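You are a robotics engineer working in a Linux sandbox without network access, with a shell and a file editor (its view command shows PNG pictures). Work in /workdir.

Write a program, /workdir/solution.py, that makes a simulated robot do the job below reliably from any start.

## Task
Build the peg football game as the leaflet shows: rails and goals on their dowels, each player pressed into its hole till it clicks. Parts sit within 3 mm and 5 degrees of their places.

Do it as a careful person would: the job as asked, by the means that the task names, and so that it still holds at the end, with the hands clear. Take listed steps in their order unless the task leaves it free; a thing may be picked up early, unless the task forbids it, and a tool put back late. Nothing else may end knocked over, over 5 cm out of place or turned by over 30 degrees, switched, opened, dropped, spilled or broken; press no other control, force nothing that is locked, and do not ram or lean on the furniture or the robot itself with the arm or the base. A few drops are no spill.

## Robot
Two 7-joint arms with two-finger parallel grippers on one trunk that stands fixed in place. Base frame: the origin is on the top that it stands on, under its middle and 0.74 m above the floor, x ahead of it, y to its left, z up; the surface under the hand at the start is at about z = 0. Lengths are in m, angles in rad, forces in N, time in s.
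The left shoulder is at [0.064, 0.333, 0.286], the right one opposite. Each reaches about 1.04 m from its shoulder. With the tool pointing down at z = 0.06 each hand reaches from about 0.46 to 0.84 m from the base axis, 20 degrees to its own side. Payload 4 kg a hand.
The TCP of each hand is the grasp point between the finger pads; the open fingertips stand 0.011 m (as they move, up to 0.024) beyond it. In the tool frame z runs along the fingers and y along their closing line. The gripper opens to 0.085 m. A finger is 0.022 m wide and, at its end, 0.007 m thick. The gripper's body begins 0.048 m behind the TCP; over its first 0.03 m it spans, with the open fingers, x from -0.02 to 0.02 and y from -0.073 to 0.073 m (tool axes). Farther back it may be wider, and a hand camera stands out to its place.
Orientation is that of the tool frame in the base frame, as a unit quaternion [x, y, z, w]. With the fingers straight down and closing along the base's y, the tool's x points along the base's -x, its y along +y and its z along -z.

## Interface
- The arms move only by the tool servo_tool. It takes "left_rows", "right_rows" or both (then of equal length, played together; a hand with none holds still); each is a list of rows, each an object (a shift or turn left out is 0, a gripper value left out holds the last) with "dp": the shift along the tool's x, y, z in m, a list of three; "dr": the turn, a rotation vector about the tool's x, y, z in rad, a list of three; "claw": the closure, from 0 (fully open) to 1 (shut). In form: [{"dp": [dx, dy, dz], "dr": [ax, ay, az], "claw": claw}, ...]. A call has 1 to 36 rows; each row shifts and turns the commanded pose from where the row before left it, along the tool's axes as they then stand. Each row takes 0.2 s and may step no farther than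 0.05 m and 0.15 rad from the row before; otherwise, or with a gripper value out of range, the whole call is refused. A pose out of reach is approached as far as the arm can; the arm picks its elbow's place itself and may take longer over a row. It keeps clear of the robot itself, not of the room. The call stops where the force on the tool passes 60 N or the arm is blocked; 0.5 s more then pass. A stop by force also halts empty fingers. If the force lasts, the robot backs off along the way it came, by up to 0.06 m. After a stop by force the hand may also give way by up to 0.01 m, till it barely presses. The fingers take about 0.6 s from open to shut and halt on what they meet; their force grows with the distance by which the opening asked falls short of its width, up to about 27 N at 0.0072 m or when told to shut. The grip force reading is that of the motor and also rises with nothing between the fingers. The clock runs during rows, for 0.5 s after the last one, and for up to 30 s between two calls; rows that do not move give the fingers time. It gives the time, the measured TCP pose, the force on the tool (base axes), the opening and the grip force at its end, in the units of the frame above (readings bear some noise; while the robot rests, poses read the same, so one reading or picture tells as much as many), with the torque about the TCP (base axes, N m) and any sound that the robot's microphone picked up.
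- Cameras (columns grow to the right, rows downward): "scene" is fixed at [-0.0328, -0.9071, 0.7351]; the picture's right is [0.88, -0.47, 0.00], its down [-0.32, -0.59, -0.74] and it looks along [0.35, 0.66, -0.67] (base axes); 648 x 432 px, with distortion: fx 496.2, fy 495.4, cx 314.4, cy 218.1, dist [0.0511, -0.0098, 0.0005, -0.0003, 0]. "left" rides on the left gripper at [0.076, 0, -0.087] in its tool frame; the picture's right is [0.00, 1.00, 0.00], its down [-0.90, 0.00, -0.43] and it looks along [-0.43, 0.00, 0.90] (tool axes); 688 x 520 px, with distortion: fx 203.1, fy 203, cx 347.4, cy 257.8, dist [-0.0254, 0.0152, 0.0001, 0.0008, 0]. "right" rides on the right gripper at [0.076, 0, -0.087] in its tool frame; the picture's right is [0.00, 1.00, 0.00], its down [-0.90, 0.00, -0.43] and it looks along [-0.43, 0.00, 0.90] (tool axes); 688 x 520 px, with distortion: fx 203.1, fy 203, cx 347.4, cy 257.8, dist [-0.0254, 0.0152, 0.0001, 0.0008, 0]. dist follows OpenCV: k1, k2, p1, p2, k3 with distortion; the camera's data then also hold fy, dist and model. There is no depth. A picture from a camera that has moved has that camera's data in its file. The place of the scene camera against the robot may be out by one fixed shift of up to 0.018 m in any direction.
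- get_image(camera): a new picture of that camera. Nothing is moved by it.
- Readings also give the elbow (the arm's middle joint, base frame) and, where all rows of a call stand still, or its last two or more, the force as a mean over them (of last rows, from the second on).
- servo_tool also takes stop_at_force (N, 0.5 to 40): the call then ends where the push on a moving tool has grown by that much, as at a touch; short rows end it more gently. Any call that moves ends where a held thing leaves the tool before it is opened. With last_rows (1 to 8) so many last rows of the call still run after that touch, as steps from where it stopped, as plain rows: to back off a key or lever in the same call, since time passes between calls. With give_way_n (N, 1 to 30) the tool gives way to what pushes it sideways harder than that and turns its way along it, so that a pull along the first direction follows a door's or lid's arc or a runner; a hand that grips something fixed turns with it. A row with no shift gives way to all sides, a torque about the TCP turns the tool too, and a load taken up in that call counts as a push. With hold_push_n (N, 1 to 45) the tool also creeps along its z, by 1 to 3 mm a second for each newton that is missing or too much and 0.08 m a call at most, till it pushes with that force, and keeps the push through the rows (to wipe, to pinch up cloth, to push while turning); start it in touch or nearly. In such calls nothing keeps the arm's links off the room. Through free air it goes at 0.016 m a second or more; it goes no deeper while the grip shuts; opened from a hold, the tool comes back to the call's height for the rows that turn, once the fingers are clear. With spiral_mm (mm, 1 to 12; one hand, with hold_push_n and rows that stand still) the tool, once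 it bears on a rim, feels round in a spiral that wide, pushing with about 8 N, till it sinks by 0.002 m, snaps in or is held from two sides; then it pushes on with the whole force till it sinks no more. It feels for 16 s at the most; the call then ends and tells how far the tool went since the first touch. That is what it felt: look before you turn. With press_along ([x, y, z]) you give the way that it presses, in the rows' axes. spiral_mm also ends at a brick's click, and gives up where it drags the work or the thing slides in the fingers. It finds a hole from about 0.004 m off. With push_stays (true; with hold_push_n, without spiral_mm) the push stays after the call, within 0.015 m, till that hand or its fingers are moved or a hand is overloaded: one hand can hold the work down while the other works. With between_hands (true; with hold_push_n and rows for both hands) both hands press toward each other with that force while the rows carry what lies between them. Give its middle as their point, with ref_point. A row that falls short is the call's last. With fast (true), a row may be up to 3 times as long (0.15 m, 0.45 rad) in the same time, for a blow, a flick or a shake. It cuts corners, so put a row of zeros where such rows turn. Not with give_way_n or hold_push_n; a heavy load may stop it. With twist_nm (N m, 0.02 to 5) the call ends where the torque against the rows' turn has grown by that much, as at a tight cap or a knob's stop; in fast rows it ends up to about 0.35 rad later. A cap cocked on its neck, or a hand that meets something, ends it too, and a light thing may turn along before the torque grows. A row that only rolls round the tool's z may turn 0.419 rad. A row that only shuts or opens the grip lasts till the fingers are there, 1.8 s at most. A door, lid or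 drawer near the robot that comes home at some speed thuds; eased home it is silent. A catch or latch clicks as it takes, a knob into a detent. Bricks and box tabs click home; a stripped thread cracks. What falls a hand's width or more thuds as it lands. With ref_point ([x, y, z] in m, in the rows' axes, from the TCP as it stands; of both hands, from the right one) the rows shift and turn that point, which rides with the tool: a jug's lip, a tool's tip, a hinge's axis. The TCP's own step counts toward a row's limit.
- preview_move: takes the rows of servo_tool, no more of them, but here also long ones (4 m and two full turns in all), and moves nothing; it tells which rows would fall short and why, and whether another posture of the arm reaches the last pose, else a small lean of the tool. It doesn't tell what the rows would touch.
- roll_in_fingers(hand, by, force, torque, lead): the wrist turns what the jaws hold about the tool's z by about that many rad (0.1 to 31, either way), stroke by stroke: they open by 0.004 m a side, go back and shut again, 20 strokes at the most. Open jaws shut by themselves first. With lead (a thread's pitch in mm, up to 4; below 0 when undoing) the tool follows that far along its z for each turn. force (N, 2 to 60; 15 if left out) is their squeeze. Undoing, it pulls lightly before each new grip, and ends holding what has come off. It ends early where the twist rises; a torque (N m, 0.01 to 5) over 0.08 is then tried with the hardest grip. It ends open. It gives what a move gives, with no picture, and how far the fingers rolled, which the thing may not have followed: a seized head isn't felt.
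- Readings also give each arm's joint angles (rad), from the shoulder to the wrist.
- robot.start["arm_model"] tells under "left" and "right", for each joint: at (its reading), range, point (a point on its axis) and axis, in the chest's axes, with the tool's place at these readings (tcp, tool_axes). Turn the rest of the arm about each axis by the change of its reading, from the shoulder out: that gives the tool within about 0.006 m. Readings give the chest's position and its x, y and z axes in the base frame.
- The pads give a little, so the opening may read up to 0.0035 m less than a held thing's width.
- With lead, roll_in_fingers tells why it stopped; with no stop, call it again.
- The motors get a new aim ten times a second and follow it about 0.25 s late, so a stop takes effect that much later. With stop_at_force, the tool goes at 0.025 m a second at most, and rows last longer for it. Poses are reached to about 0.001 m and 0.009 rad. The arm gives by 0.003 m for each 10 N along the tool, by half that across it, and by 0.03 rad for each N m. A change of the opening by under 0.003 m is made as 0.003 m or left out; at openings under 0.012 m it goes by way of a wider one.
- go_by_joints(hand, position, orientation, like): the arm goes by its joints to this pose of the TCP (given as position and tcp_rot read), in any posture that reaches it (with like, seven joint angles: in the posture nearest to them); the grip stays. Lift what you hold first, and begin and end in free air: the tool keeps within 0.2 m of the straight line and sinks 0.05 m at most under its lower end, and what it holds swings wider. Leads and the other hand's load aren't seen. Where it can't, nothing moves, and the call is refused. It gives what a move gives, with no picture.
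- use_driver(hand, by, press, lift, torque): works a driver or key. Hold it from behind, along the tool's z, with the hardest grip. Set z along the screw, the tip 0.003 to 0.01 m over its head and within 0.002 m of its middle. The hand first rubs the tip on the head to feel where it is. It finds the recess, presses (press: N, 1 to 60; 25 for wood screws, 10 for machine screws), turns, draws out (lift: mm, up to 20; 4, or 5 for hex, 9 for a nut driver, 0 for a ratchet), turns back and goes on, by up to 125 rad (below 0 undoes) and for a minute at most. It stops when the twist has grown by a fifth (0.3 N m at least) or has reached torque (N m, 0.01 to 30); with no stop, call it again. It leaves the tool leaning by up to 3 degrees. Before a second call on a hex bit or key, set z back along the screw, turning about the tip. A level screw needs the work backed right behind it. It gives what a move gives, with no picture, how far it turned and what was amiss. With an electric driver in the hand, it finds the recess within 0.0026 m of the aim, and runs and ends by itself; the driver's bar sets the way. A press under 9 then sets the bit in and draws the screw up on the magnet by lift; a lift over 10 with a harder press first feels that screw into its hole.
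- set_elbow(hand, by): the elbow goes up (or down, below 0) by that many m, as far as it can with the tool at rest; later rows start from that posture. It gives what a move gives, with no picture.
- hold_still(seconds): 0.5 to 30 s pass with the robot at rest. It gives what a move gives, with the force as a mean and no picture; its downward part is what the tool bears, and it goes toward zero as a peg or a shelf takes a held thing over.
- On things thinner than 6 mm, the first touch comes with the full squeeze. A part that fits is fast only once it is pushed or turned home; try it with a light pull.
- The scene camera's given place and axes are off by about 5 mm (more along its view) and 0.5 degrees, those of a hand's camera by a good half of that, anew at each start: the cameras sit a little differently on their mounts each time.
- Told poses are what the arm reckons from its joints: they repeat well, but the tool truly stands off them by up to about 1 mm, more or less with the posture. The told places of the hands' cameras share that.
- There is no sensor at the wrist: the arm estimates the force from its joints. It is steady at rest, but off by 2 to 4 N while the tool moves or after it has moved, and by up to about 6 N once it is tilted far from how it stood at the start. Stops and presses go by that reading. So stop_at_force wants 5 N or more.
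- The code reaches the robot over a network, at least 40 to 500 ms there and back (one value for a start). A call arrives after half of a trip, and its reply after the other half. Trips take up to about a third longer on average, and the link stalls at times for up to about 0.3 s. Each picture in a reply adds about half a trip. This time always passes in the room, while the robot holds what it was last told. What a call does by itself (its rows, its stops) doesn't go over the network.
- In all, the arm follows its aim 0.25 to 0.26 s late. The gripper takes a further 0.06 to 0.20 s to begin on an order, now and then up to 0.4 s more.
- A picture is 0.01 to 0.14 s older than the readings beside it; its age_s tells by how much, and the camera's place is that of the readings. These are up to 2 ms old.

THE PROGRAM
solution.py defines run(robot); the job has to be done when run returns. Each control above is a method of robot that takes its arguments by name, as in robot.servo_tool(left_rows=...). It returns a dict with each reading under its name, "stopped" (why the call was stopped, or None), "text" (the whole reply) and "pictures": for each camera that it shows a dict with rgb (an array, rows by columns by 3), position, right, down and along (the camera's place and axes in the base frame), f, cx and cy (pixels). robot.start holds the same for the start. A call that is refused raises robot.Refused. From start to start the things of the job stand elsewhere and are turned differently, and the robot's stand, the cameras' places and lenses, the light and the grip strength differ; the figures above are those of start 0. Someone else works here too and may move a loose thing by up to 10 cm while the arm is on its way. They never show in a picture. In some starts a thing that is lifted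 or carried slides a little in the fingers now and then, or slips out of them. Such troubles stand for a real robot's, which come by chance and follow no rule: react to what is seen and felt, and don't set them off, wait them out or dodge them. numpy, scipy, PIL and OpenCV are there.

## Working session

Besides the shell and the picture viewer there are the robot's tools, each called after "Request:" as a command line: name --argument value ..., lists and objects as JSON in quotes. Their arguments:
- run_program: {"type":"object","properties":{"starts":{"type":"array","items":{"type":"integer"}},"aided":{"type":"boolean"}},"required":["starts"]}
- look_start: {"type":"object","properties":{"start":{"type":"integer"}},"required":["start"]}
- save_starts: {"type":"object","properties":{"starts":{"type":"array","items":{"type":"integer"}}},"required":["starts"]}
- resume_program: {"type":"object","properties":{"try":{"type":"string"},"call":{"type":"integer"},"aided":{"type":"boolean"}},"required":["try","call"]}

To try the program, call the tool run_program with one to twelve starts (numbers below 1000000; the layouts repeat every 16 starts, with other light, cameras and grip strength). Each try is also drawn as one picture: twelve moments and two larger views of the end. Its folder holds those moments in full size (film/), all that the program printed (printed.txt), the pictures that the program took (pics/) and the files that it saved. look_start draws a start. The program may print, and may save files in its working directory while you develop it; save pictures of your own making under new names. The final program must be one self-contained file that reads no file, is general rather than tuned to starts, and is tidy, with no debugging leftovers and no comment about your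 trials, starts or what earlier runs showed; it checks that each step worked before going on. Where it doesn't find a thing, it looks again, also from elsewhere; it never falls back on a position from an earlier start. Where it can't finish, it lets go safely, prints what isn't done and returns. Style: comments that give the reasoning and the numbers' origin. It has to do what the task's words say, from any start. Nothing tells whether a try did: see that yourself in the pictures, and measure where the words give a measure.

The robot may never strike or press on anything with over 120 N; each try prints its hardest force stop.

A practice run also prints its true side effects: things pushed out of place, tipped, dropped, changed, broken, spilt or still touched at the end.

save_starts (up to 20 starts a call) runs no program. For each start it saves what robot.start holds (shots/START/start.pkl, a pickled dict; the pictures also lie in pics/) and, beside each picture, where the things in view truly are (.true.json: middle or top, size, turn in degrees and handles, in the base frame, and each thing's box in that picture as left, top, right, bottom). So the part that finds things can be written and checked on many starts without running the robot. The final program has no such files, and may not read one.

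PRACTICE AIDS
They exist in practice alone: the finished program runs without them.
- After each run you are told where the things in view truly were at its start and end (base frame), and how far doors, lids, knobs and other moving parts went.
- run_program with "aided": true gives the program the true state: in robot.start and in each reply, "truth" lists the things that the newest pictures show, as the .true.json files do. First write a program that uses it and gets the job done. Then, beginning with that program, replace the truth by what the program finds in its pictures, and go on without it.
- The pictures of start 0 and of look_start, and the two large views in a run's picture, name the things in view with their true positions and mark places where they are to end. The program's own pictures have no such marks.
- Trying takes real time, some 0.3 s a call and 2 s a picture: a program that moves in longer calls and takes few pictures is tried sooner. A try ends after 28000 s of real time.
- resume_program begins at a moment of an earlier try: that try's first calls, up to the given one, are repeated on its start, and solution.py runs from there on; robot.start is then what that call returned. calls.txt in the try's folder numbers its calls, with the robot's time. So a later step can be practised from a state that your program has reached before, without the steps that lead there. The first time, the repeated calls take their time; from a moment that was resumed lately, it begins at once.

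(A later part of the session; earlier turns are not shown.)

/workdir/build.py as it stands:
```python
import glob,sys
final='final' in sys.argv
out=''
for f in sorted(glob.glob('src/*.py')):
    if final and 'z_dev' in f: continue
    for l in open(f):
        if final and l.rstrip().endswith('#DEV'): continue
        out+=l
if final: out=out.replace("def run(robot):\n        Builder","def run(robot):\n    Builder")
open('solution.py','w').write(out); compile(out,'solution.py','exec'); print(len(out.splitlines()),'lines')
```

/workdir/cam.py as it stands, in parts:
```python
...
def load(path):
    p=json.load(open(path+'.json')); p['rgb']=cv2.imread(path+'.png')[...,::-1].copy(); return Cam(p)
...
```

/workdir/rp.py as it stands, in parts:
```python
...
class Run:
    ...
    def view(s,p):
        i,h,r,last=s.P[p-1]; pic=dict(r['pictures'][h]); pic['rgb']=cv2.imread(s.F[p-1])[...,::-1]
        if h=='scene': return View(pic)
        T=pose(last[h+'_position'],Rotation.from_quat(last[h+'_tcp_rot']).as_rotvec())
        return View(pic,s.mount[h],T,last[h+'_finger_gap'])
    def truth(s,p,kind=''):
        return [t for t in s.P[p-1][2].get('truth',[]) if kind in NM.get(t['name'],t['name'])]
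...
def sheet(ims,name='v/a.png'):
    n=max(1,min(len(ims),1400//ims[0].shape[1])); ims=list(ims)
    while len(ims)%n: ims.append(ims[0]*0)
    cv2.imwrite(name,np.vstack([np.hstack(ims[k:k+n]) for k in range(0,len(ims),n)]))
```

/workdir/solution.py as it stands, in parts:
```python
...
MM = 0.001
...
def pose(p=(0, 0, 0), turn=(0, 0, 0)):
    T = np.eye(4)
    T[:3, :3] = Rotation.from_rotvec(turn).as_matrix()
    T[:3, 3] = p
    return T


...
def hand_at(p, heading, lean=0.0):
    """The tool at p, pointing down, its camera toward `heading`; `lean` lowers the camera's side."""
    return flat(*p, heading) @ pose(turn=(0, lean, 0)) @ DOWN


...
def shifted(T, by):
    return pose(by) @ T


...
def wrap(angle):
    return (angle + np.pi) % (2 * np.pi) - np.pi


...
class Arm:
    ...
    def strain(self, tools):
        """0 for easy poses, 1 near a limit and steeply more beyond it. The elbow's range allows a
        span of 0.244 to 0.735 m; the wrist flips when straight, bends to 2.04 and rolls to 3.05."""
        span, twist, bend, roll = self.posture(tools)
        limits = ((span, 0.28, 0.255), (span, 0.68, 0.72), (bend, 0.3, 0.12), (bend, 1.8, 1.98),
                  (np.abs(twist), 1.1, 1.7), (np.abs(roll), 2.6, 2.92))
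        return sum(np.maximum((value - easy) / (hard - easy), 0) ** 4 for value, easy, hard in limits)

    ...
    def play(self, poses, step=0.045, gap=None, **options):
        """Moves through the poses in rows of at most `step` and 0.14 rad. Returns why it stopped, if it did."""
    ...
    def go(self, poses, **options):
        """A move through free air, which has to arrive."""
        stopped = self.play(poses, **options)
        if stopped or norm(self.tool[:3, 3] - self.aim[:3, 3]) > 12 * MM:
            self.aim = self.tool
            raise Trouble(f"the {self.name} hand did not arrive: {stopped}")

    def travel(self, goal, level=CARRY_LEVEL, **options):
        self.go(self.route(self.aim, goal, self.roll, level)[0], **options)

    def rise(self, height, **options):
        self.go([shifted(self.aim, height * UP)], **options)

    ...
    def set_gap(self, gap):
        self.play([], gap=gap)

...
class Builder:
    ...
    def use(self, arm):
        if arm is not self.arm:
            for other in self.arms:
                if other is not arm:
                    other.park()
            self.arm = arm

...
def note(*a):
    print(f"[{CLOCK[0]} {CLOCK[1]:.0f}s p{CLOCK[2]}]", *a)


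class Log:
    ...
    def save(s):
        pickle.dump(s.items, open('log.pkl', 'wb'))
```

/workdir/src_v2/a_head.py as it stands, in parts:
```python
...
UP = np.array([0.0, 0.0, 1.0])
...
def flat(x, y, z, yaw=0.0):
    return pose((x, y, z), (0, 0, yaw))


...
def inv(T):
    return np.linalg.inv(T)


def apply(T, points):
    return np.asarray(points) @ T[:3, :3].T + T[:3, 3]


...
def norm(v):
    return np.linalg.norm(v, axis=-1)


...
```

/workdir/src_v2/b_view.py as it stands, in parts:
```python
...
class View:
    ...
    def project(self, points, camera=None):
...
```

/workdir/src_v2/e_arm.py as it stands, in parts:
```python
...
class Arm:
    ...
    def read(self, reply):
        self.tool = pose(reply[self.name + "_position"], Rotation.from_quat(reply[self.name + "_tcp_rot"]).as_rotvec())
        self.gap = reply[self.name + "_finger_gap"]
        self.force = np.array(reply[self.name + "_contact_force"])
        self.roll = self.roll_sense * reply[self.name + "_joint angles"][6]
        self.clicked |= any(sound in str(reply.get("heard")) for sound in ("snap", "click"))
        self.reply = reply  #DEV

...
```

```bash
cd /workdir && python3 - <<'E'
import glob,re,numpy as np
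for d in sorted(glob.glob('runs/01[01]_*')):
    out=[];prev=''
    for l in open(d+'/printed.txt'):
        l=l.replace('np.float64(','').replace(')','')
        if '] plan' in l: out.append('|')
        if '] stage 1' in l and len(out)<70:
            z=float(re.search(r'stage 1 \[(.*?)\]',l)[1].split()[2]); out.append(f's{z:.0f}')
        if '] press [' in l:
            rows=[list(map(float,x.split(','))) for x in re.findall(r'\[([-\d., ]+)\]',l)]
            f=max(r[3] for r in rows); ok=l.strip().endswith('True')
            out.append(('T' if 'pressing pose' in prev or 'settled' in prev else '')+f'{f:.0f}'+('' if ok else 'x'))
        if 'preview' not in l and 'stopped' not in l: prev=l
    print(d[5:],' '.join(out))
E
```

```text
010_start17 | s5 10 | s5 14 | s6 18 | s9 s6 12 | s5 13 | s7 17 | s6 12 | s6 12 | s6 11 | s8 20x T13 | s6 11 | s7 24 | | s0 | | s-0 | s-1 | s-3 | s13 s12 | s13 s13
010_start26 | s7 17 | s7 19x T17 | s4 12 | s8 18 | s7 12 | s5 16 | s4 11 | s8 18x T13 | s5 10 | s5 9 | s5 8 | s7 14 | s-0 | | s-0 | s-0 | s-0 | s1 | s-0
011_start18 | s5 13 | s5 10 | s7 17 | s7 20 | s6 18 | s6 14 | s7 18 | s6 11 | s5 12 | s7 18 | s7 18 | s4 9 | s-1 | | s-0 | s9 s9 | |
011_start19 | s7 18 | s5 10 | s8 22 | s6 10 | s7 16 | s5 10 | s7 19 | s7 13 | s6 15 | s6 12 | s5 8 | s5 19 | | s-0 | | s-0 | | | | | | | | | |
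011_start21 | s2 11 | s5 10 | s7 21 | s5 26x T19 | s4 19 | s6 21 | s8 18 | s5 9 | s5 10 | s6 17 | s7 10 | s4 7 | s-0 | | s-0 | s-1 | s-2 | s-0 | s0
011_start23 | s9 s9 16 | s6 16 | s6 11 | s7 18 | s5 8 | s4 8 | s7 17 | s7 20 | s8 22 | s7 15 | s4 9 | s6 12 | | | | | s-1 | s-2 | s-1 | s-1 | s14 s14 s10 s9
011_start25 | s6 20x T20 | s10 s7 21x T20 | s4 9 | s4 10 | s3 10 | s6 14 | s5 20x T21 | s4 6 | s5 10 | s7 18 | s8 20 | s6 20 | | | s-1 | s0 | s-0 | s-1 | s-0 | s0
011_start27 | s4 8 | s6 13 | s7 21 | s2 7 | s7 19 | s6 14 | s5 12 | s6 15 | s7 20 | s6 14 | s6 13 | s5 8 | s-0 | | s0 | s-2 | s-1 | s0 | s-0
011_start28 | s8 22x T18 | s8 22x T20 | s7 21x T18 | | | s5 7 | | s5 13 | s10 s7 23x T-1 | s6 15 | s5 12 | s7 17 | s7 23x T24 | s6 17 | s6 22x T31 | | | | s-1 | s0 | s0 | s9 s9 | s14 s14 s-1 | s14 s-1
011_start30 | s5 11 | s7 17x T18 | s7 19x T19 | s5 8 | s8 19 | s6 14 | s7 19 | s6 12 | s6 12 | s7 17x T12 | s7 17 | s7 19 | s-0 | | s-0 | s12 s9 | s-1 | s10 s9 s9 | s14 s14 s2
```

```bash
cd /workdir && cat > t3.py <<'E'
exec(open('rp.py').read())
# goals: views at hover
ims=[]
for run in ('011_start21','011_start23','011_start28','011_start27'):
    R=Run(run)
    ps=sorted({int(m) for m in re.findall(r'p(\d+)\] facing',open(R.d+'/printed.txt').read())})
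    txt=open(R.d+'/printed.txt').read()
    n=0
    for p in ps:
        if p==0 or n>=6: continue
        v=R.view(p)
        g=[t for t in R.truth(p,'goal') if norm(np.array(t['centre'])-v.tool[:3,3])<0.08]
        if not g: continue
        t=g[0]; T=flat(*(np.array(t['centre'])-0.02*UP),np.radians(t['yaw']))
        f=re.findall(rf'p{p}\] facing (\S+) (\S+) (\S+)',txt)[0]
        c=v.project(T[:3,3]+0.02*UP)
        im=cv2.getRectSubPix(v.rgb,(116,90),(float(c[0]),float(c[1]))); im=cv2.resize(im.astype(np.uint8),None,fx=3,fy=3,interpolation=cv2.INTER_CUBIC)[...,::-1].copy()
        cv2.putText(im,f'{run[-2:]} p{p} eye x {apply(inv(T),v.eye)[0]*1000:.0f} {float(f[0]):.2f} {float(f[1]):.2f}',(4,16),0,0.5,(0,0,255),1); ims.append(im); n+=1
sheet(ims)
E
python3 t3.py
```

```text
(no output)
```

View /workdir/v/a.png

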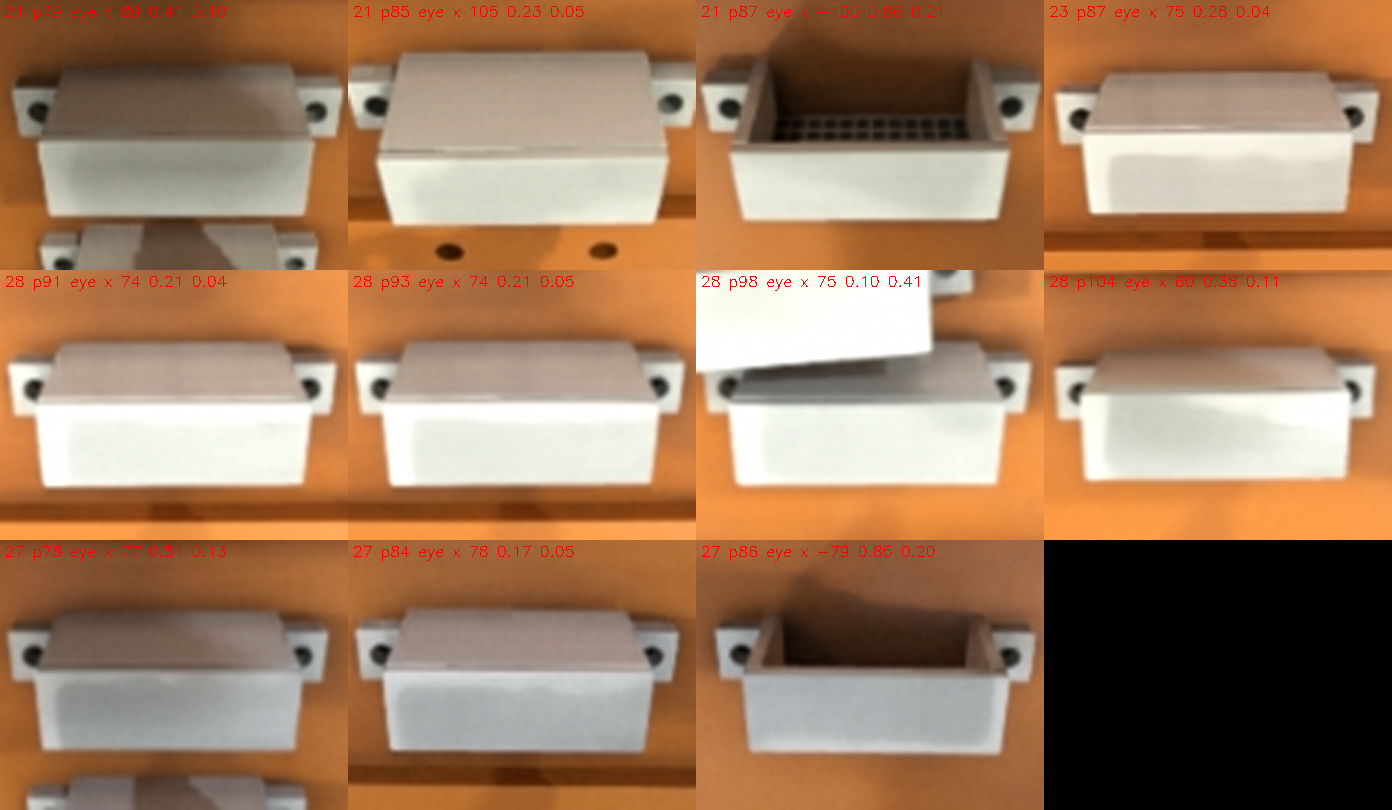

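```bash
cd /workdir && mkdir -p keep && for s in 18 19 21 23 25 27 28 30; do mkdir -p keep/011_start$s; cp runs/011_start$s/{log.pkl,printed.txt} keep/011_start$s/; cp -r runs/011_start$s/pics keep/011_start$s/; done; du -sh keep; df -h /workdir | tail -1
python3 - <<'E'
import pickle
L=pickle.load(open('/workdir/runs/011_start19/log.pkl','rb'))
rows=L[410][1]['right_rows']
open('/workdir/solution.py','w').write(f'''
ROWS={rows!r}
def run(robot):
    for i in range(0,len(ROWS),2):
        r=robot.servo_tool(right_rows=ROWS[i:i+2])
        print(i,r['time_s'],r['right_position'],r['right_finger_gap'],r['right_grasp_force'],r['stopped'],[(t['centre'],t['yaw'],t['tilt'],t['foot_top_z']) for t in r['truth'] if t['name']=='football board' or t['name']=='short end rail' and t['centre'][2]>0.015])
        if i in (8,16,20): robot.get_image(camera='scene')
''')
E
head -3 runs/011_start19/calls.txt; grep -n "^ *40[89]\|^ *41[01]" runs/011_start19/calls.txt
```

```text
497M	keep
/dev/vda        252G  3.0G   79G   4% /
1 15.8 s servo_tool
2 16.1 s preview_move
3 24.2 s servo_tool
408:408 564.3 s servo_tool
409:409 565.9 s servo_tool
410:410 571.7 s servo_tool
411:411 573.1 s servo_tool
```

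Request:
resume_program --try "011_start19" --call 409 --aided true

```text
start 19: the program ran to its end; ended at 584 s after 16 calls; force stops 0; side effects: none; picture: runs/012_start19/film.png
truly, at the start (base frame, m): football board middle [0.283, -0.214, 0.016], turned -87.0 degrees; long side rail middle [0.31, 0.174, 0.014], turned 3.0 degrees; short end rail middle [0.295, 0.058, 0.014], turned 2.0 degrees; goal middle [0.377, -0.51, 0.024], turned 0.0 degrees; long side rail middle [0.312, 0.126, 0.014], turned 3.0 degrees; short end rail middle [0.317, 0.025, 0.014], turned 3.0 degrees; goal middle [0.437, -0.51, 0.024], turned 0.0 degrees; red player middle [0.315, -0.588, 0.026], turned -90.0 degrees; red player middle [0.26, -0.588, 0.026], turned -90.0 degrees; red player middle [0.205, -0.536, 0.026], turned -90.0 degrees; red player middle [0.315, -0.536, 0.026], turned -90.0 degrees; red player middle [0.205, -0.432, 0.026], turned -90.0 degrees; red player middle [0.205, -0.484, 0.026], turned -90.0 degrees; blue player middle [0.26, -0.432, 0.026], turned -90.0 degrees; blue player middle [0.26, -0.536, 0.026], turned -90.0 degrees; blue player middle [0.315, -0.484, 0.026], turned -90.0 degrees
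truly, at the end (base frame, m): football board middle [0.183, -0.211, 0.016], turned -65.0 degrees; long side rail middle [0.31, 0.174, 0.014], turned 3.0 degrees; short end rail middle [0.297, -0.095, 0.025], turned -149.0 degrees; goal middle [0.125, -0.087, 0.041], turned 115.0 degrees; long side rail middle [0.312, 0.126, 0.014], turned 3.0 degrees; short end rail middle [0.317, 0.025, 0.014], turned 3.0 degrees; goal middle [0.242, -0.337, 0.041], turned -65.0 degrees; red player middle [0.139, -0.116, 0.033], turned 25.0 degrees; red player middle [0.164, -0.171, 0.033], turned 24.0 degrees; red player middle [0.106, -0.176, 0.033], turned 40.0 degrees; red player middle [0.204, -0.128, 0.035], turned 10.0 degrees; red player middle [0.261, -0.247, 0.033], turned -20.0 degrees; red player middle [0.142, -0.253, 0.033], turned 11.0 degrees; blue player middle [0.125, -0.216, 0.033], turned 11.0 degrees; blue player middle [0.161, -0.293, 0.034], turned -20.0 degrees; blue player middle [0.202, -0.252, 0.034], turned -19.0 degrees
0 567.8 [0.2069, 0.0549, 0.1226] 0.014 44.1 None [([0.283, -0.214, 0.016], -87.0, 0, [0.0, 0.032]), ([0.295, 0.058, 0.099], 2.0, 0, [0.088, 0.109])]
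2 569.1 [0.2202, 0.0459, 0.1225] 0.014 43.1 None [([0.283, -0.214, 0.016], -87.0, 0, [0.0, 0.032]), ([0.305, 0.03, 0.093], -12.0, 6, [0.074, 0.111])]
4 570.3 [0.2328, 0.0381, 0.1228] 0.014 44.0 None [([0.283, -0.214, 0.016], -87.0, 0, [0.0, 0.032]), ([0.309, 0.004, 0.086], -26.0, 11, [0.058, 0.114])]
6 571.5 [0.2459, 0.0284, 0.1223] 0.014 44.1 None [([0.283, -0.214, 0.016], -87.0, 0, [0.0, 0.032]), ([0.309, -0.021, 0.078], -40.0, 16, [0.041, 0.115])]
8 572.9 [0.259, 0.0201, 0.1224] 0.014 43.3 None [([0.283, -0.214, 0.016], -87.0, 0, [0.0, 0.032]), ([0.305, -0.041, 0.073], -55.0, 19, [0.029, 0.117])]
10 574.6 [0.2745, 0.014, 0.1254] 0.0151 44.0 None [([0.283, -0.214, 0.016], -87.0, 0, [0.0, 0.032]), ([0.306, -0.053, 0.073], -66.0, 21, [0.024, 0.121])]
12 575.9 [0.2881, 0.0066, 0.1259] 0.0196 43.6 None [([0.281, -0.215, 0.016], -86.0, 0, [0.0, 0.032]), ([0.314, -0.061, 0.072], -71.0, 23, [0.022, 0.122])]
14 577.1 [0.2982, -0.0061, 0.1235] 0.0148 43.6 None [([0.222, -0.228, 0.016], -77.0, 0, [0.0, 0.032]), ([0.285, -0.077, 0.073], -99.0, 18, [0.029, 0.117])]
16 578.3 [0.3105, -0.0155, 0.1229] 0.0143 44.3 None [([0.199, -0.224, 0.016], -70.0, 0, [0.0, 0.032]), ([0.275, -0.08, 0.074], -117.0, 17, [0.032, 0.116])]
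18 580.1 [0.3255, -0.0253, 0.1227] 0.0157 44.3 None [([0.193, -0.221, 0.016], -68.0, 0, [0.0, 0.032]), ([0.276, -0.082, 0.076], -129.0, 15, [0.037, 0.115])]
20 581.4 [0.3373, -0.0345, 0.1218] 0.016 44.1 None [([0.183, -0.211, 0.016], -65.0, 0, [0.0, 0.032]), ([0.274, -0.08, 0.078], -143.0, 13, [0.043, 0.113])]
22 583.1 [0.3493, -0.0437, 0.1227] 0.0179 43.9 None [([0.183, -0.211, 0.016], -65.0, 0, [0.0, 0.032]), ([0.28, -0.086, 0.079], -149.0, 23, [0.044, 0.114])]
24 584.3 [0.3614, -0.0503, 0.1234] 0.0 35.5 stopped in row 2 (right hand): the held thing left the tool; the commanded pose is now the measured one [([0.183, -0.211, 0.016], -65.0, 0, [0.0, 0.032]), ([0.297, -0.095, 0.025], -149.0, 8, [0.0, 0.05])]
```

```bash
cd /workdir; grep "plan the end rail" runs/01[01]*/printed.txt | cut -c1-190; python3 - <<'E'
open('/workdir/solution.py','w').write('''
def run(robot):
    for i in range(12):
        r=robot.servo_tool(right_rows=[{"dp":[0,0,-0.008]}] if i<10 else [{}]*10)
        print(i,r['time_s'],r['right_position'],r['right_finger_gap'],r['right_grasp_force'],r['stopped'],[(t['centre'],t['yaw'],t['tilt'],t['foot_top_z']) for t in r['truth'] if t['name']=='short end rail' and t['centre'][1]>0.02])
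''')
E
```

```text
runs/010_start17/printed.txt:[424 484s p96] plan the end rail at (-158, 0) mm on the board right 1.16 [329.85  33.03   4.19] grip [-59.88   0.    28.11] 8.0 headings [-0. -7.]
runs/010_start17/printed.txt:[466 551s p107] plan the end rail at (158, 0) mm on the board left 1.67 [330.7   83.29   0.66] grip [64.12  0.   28.11] 8.0 headings [ -0. 173.]
runs/010_start26/printed.txt:[411 543s p92] plan the end rail at (-158, 0) mm on the board left 3.14 [292.94 375.67   4.42] grip [-73.43   0.    29.26] 22.0 headings [ -4. -93.]
runs/010_start26/printed.txt:[440 591s p99] plan the end rail at (158, 0) mm on the board left 1.15 [294.62 321.11   4.18] grip [62.   0.  26.8] 0.0 headings [ -4. -92.]
runs/011_start18/printed.txt:[390 448s p90] plan the end rail at (-158, 0) mm on the board right 1.16 [304.75  27.83   2.79] grip [-59.88   0.    28.11] 8.0 headings [-2.  0.]
runs/011_start18/printed.txt:[426 490s p97] plan the end rail at (158, 0) mm on the board right 1.15 [306.47  80.24   3.14] grip [62.   0.  26.8] 0.0 headings [-2.  0.]
runs/011_start18/printed.txt:[453 544s p106] plan the end rail at (158, 0) mm on the board right 1.85 [317.79  79.34   2.83] grip [62.   0.  26.8] 0.0 headings [-2.  0.]
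runs/011_start19/printed.txt:[399 551s p92] plan the end rail at (-158, 0) mm on the board right 3.43 [297.8   58.65   2.78] grip [88.99  0.   35.26] 22.0 headings [-178.    3.]
runs/011_start19/printed.txt:[413 573s p96] plan the end rail at (-158, 0) mm on the board right 1.16 [319.04  25.71   2.94] grip [-59.88   0.    28.11] 8.0 headings [3. 3.]
runs/011_start21/printed.txt:[406 444s p91] plan the end rail at (-158, 0) mm on the board right 1.19 [319.13  28.67   3.93] grip [-59.88   0.    28.11] 8.0 headings [-2. 94.]
runs/011_start21/printed.txt:[433 476s p97] plan the end rail at (158, 0) mm on the board right 1.29 [320.73  81.53   3.62] grip [64.12  0.   28.11] 8.0 headings [-2. 94.]
runs/011_start23/printed.txt:[391 441s p93] plan the end rail at (-158, 0) mm on the board right 0.29 [327.84  34.09   4.33] grip [ 4.25  0.   28.87] 15.0 headings [  0. -12.]
runs/011_start23/printed.txt:[433 513s p104] plan the end rail at (158, 0) mm on the board left 1.14 [328.92  87.05   2.93] grip [-59.88   0.    28.11] 8.0 headings [  0. -12.]
runs/011_start25/printed.txt:[453 597s p96] plan the end rail at (-158, 0) mm on the board right 1.17 [325.58  32.54   5.72] grip [-59.88   0.    28.11] 8.0 headings [-0. 81.]
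runs/011_start25/printed.txt:[484 639s p102] plan the end rail at (158, 0) mm on the board right 1.15 [368.17  84.83   5.1 ] grip [62.   0.  26.8] 0.0 headings [-1. 81.]
runs/011_start27/printed.txt:[387 412s p90] plan the end rail at (-158, 0) mm on the board left 1.15 [299.07 394.97   2.61] grip [62.   0.  26.8] 0.0 headings [ -1. -88.]
runs/011_start27/printed.txt:[422 456s p96] plan the end rail at (158, 0) mm on the board left 2.38 [298.6  342.61   2.29] grip [-73.43   0.    29.26] 22.0 headings [ -1. -88.]
runs/011_start28/printed.txt:[523 633s p110] plan the end rail at (-158, 0) mm on the board right 1.16 [330.25  32.96   4.29] grip [-59.88   0.    28.11] 8.0 headings [-0.  4.]
runs/011_start28/printed.txt:[565 722s p121] plan the end rail at (158, 0) mm on the board right 1.85 [325.74  88.68   1.68] grip [-59.88   0.    28.11] 8.0 headings [-0.  5.]
runs/011_start30/printed.txt:[471 570s p99] plan the end rail at (-158, 0) mm on the board left 1.16 [325.99  80.69   2.21] grip [-59.88   0.    28.11] 8.0 headings [-0.  1.]
runs/011_start30/printed.txt:[517 646s p110] plan the end rail at (158, 0) mm on the board left 2.5 [326.09  28.27   2.36] grip [55.86  0.   34.87] 15.0 headings [ 180. -179.]
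```

Request:
resume_program --try "011_start18" --call 436 --aided true

```text
start 18: the program ran to its end; ended at 514 s after 12 calls; force stops 0; side effects: none; picture: runs/013_start18/film.png
truly, at the start (base frame, m): football board middle [0.304, -0.194, 0.016], turned -89.0 degrees; long side rail middle [0.312, 0.176, 0.014], turned -2.0 degrees; short end rail middle [0.309, 0.08, 0.014], turned -2.0 degrees; goal middle [0.375, -0.513, 0.024], turned -1.0 degrees; long side rail middle [0.31, 0.128, 0.014], turned -2.0 degrees; short end rail middle [0.307, 0.027, 0.014], turned -2.0 degrees; goal middle [0.435, -0.513, 0.024], turned -1.0 degrees; red player middle [0.311, -0.59, 0.026], turned -91.0 degrees; red player middle [0.256, -0.589, 0.026], turned -91.0 degrees; red player middle [0.202, -0.537, 0.026], turned -91.0 degrees; red player middle [0.312, -0.538, 0.026], turned -91.0 degrees; red player middle [0.203, -0.433, 0.026], turned -91.0 degrees; red player middle [0.203, -0.485, 0.026], turned -91.0 degrees; blue player middle [0.258, -0.433, 0.026], turned -91.0 degrees; blue player middle [0.257, -0.537, 0.026], turned -91.0 degrees; blue player middle [0.313, -0.486, 0.026], turned -91.0 degrees
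truly, at the end (base frame, m): football board middle [0.304, -0.194, 0.016], turned -89.0 degrees; long side rail middle [0.312, 0.176, 0.014], turned -2.0 degrees; short end rail middle [0.311, 0.08, 0.014], turned -3.0 degrees; goal middle [0.302, -0.057, 0.041], turned -89.0 degrees; long side rail middle [0.31, 0.128, 0.014], turned -2.0 degrees; short end rail middle [0.303, -0.036, 0.031], turned 1.0 degrees; goal middle [0.306, -0.332, 0.041], turned -89.0 degrees; red player middle [0.303, -0.089, 0.033], turned -25.0 degrees; red player middle [0.303, -0.149, 0.033], turned -1.0 degrees; red player middle [0.248, -0.13, 0.033], turned 11.0 degrees; red player middle [0.358, -0.129, 0.034], turned -15.0 degrees; red player middle [0.36, -0.259, 0.034], turned -60.0 degrees; red player middle [0.249, -0.215, 0.033], turned -16.0 degrees; blue player middle [0.359, -0.174, 0.033], turned -15.0 degrees; blue player middle [0.25, -0.26, 0.033], turned -46.0 degrees; blue player middle [0.304, -0.239, 0.032], turned -44.0 degrees
0 501.9 [0.3707, 0.0779, 0.0552] 0.014 38.9 None [([0.309, 0.08, 0.039], -2.0, 0, [0.028, 0.049])]
1 502.7 [0.3705, 0.0774, 0.0631] 0.014 38.6 None [([0.309, 0.08, 0.046], -2.0, 0, [0.036, 0.056])]
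2 503.4 [0.3705, 0.0776, 0.0707] 0.0 31.0 stopped in row 1 (right hand): the held thing left the tool; the commanded pose is now the measured one [([0.311, 0.08, 0.014], -3.0, 0, [0.004, 0.024])]
3 504.2 [0.3705, 0.0777, 0.0789] 0.0 31.4 None [([0.311, 0.08, 0.014], -3.0, 0, [0.004, 0.024])]
4 505.0 [0.3701, 0.0777, 0.087] 0.0 31.7 None [([0.311, 0.08, 0.014], -3.0, 0, [0.004, 0.024])]
5 505.9 [0.3703, 0.0779, 0.0952] 0.0 31.8 None [([0.311, 0.08, 0.014], -3.0, 0, [0.004, 0.024])]
6 506.7 [0.37, 0.0775, 0.1025] 0.0 31.6 None [([0.311, 0.08, 0.014], -3.0, 0, [0.004, 0.024])]
7 507.5 [0.3697, 0.0774, 0.1111] 0.0 31.2 None [([0.311, 0.08, 0.014], -3.0, 0, [0.004, 0.024])]
8 508.3 [0.3702, 0.0782, 0.1188] 0.0 31.5 None [([0.311, 0.08, 0.014], -3.0, 0, [0.004, 0.024])]
9 509.2 [0.3704, 0.0771, 0.1271] 0.0 31.7 None [([0.311, 0.08, 0.014], -3.0, 0, [0.004, 0.024])]
10 511.8 [0.3701, 0.0774, 0.1269] 0.0 31.1 None [([0.311, 0.08, 0.014], -3.0, 0, [0.004, 0.024])]
11 514.4 [0.3701, 0.0774, 0.1269] 0.0 31.5 None [([0.311, 0.08, 0.014], -3.0, 0, [0.004, 0.024])]
```

```bash
cd /workdir && cat > x2.py <<'E'
def experiment(b):
    r=b.robot; R,Lf=b.arms
    def T(): return r.items[-1][2].get('truth') or last[0]
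    last=[r.start['truth']]
    things=list(r.start['truth'])
    shift = [t for t in things if 'board' in t['name']][0]['centre'][1]>-0.05
    def now(t,p):
        c=[x for x in T() if x['name']==t['name']]
        return min(c,key=lambda x:norm(np.array(x['centre'])-p)) if c else None
    order=[t for t in things if t['name']=='red player'][:4]+[t for t in things if 'goal' in t['name']]+[t for t in things if 'rail' in t['name']]
    pos=[np.array(t['centre']) for t in order]
    n=0
    for rep in range(3):
        for j,t0 in enumerate(order):
            t=now(t0,pos[j])
            if t is None or t['tilt']>5 or norm(np.array(t['centre'])-pos[j])>0.12: continue
            p=pos[j]=np.array(t['centre']); a=R if p[1]<(0.0 if shift else 0.05) else Lf
            b.use(a)
            player='player' in t['name']; goal='goal' in t['name']
            z=t['foot_top_z'][0]+(0.010+0.0268 if player else 0.0313 if goal else 0.0268)
            yaw=-0.6 if player else wrap(2*np.radians(t['yaw']))/2
            tool=hand_at((p[0],p[1],z),yaw)
            if player and a.strain(tool[None])[0]>3: continue
            op=0.08 if goal else 0.03
            try:
                a.travel(shifted(tool,0.04*UP),gap=op); a.go([tool],step=0.01); a.set_gap(0)
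                if a.gap<0.01: a.set_gap(op); a.rise(0.06); continue
                tool=a.aim; n+=1
                h0=apply(inv(a.tool),now(t,p)['centre']); lost=False
                far=shifted(tool,(0,0.22*(1 if a is R else -1)*(1 if p[1]<0 or a is Lf else -1),0.1))
                for k,(g,st) in enumerate(((shifted(tool,0.016*UP),0.005),(shifted(tool,0.05*UP),0.02),(shifted(tool,0.1*UP),0.03),(far,0.04),(shifted(tool,0.1*UP),0.04),(shifted(tool,0.025*UP),0.03))):
                    s=a.play([g],step=st)
                    x=now(t,apply(a.tool,h0)); h=apply(inv(a.tool),x['centre'])
                    if s or a.gap<0.008:
                        a.play([]); x=now(t,a.tool[:3,3]*(1,1,0))
                        note('DROP lift',n,t['name'],'leg',k,a.tool[:3,3]/MM,'from',p/MM,'to',np.array(x['centre'])/MM,x['yaw'],x['tilt'],a.reply.get('heard')); lost=True; pos[j]=np.array(x['centre']); break
                    if norm(h-h0)>0.0017: note('SLIDE lift',n,t['name'],'leg',k,(h-h0)/MM,x['tilt']); tool=tool@pose(h0-h); h0=h
                if not lost: a.play([shifted(tool,-0.001*UP)],step=0.005,stop_at_force=6)
                a.set_gap(op); a.rise(0.06)
            except Trouble as e:
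                note('trouble',e); a.set_gap(op); a.rise(0.06)
    note('lifts',n)
E
python3 build.py && cat x2.py >> solution.py && cat >> solution.py <<'E'

def run(robot):
    robot = Log(robot)
    try: experiment(Builder(robot))
    finally: robot.save()
E
```

```text
1295 lines
```

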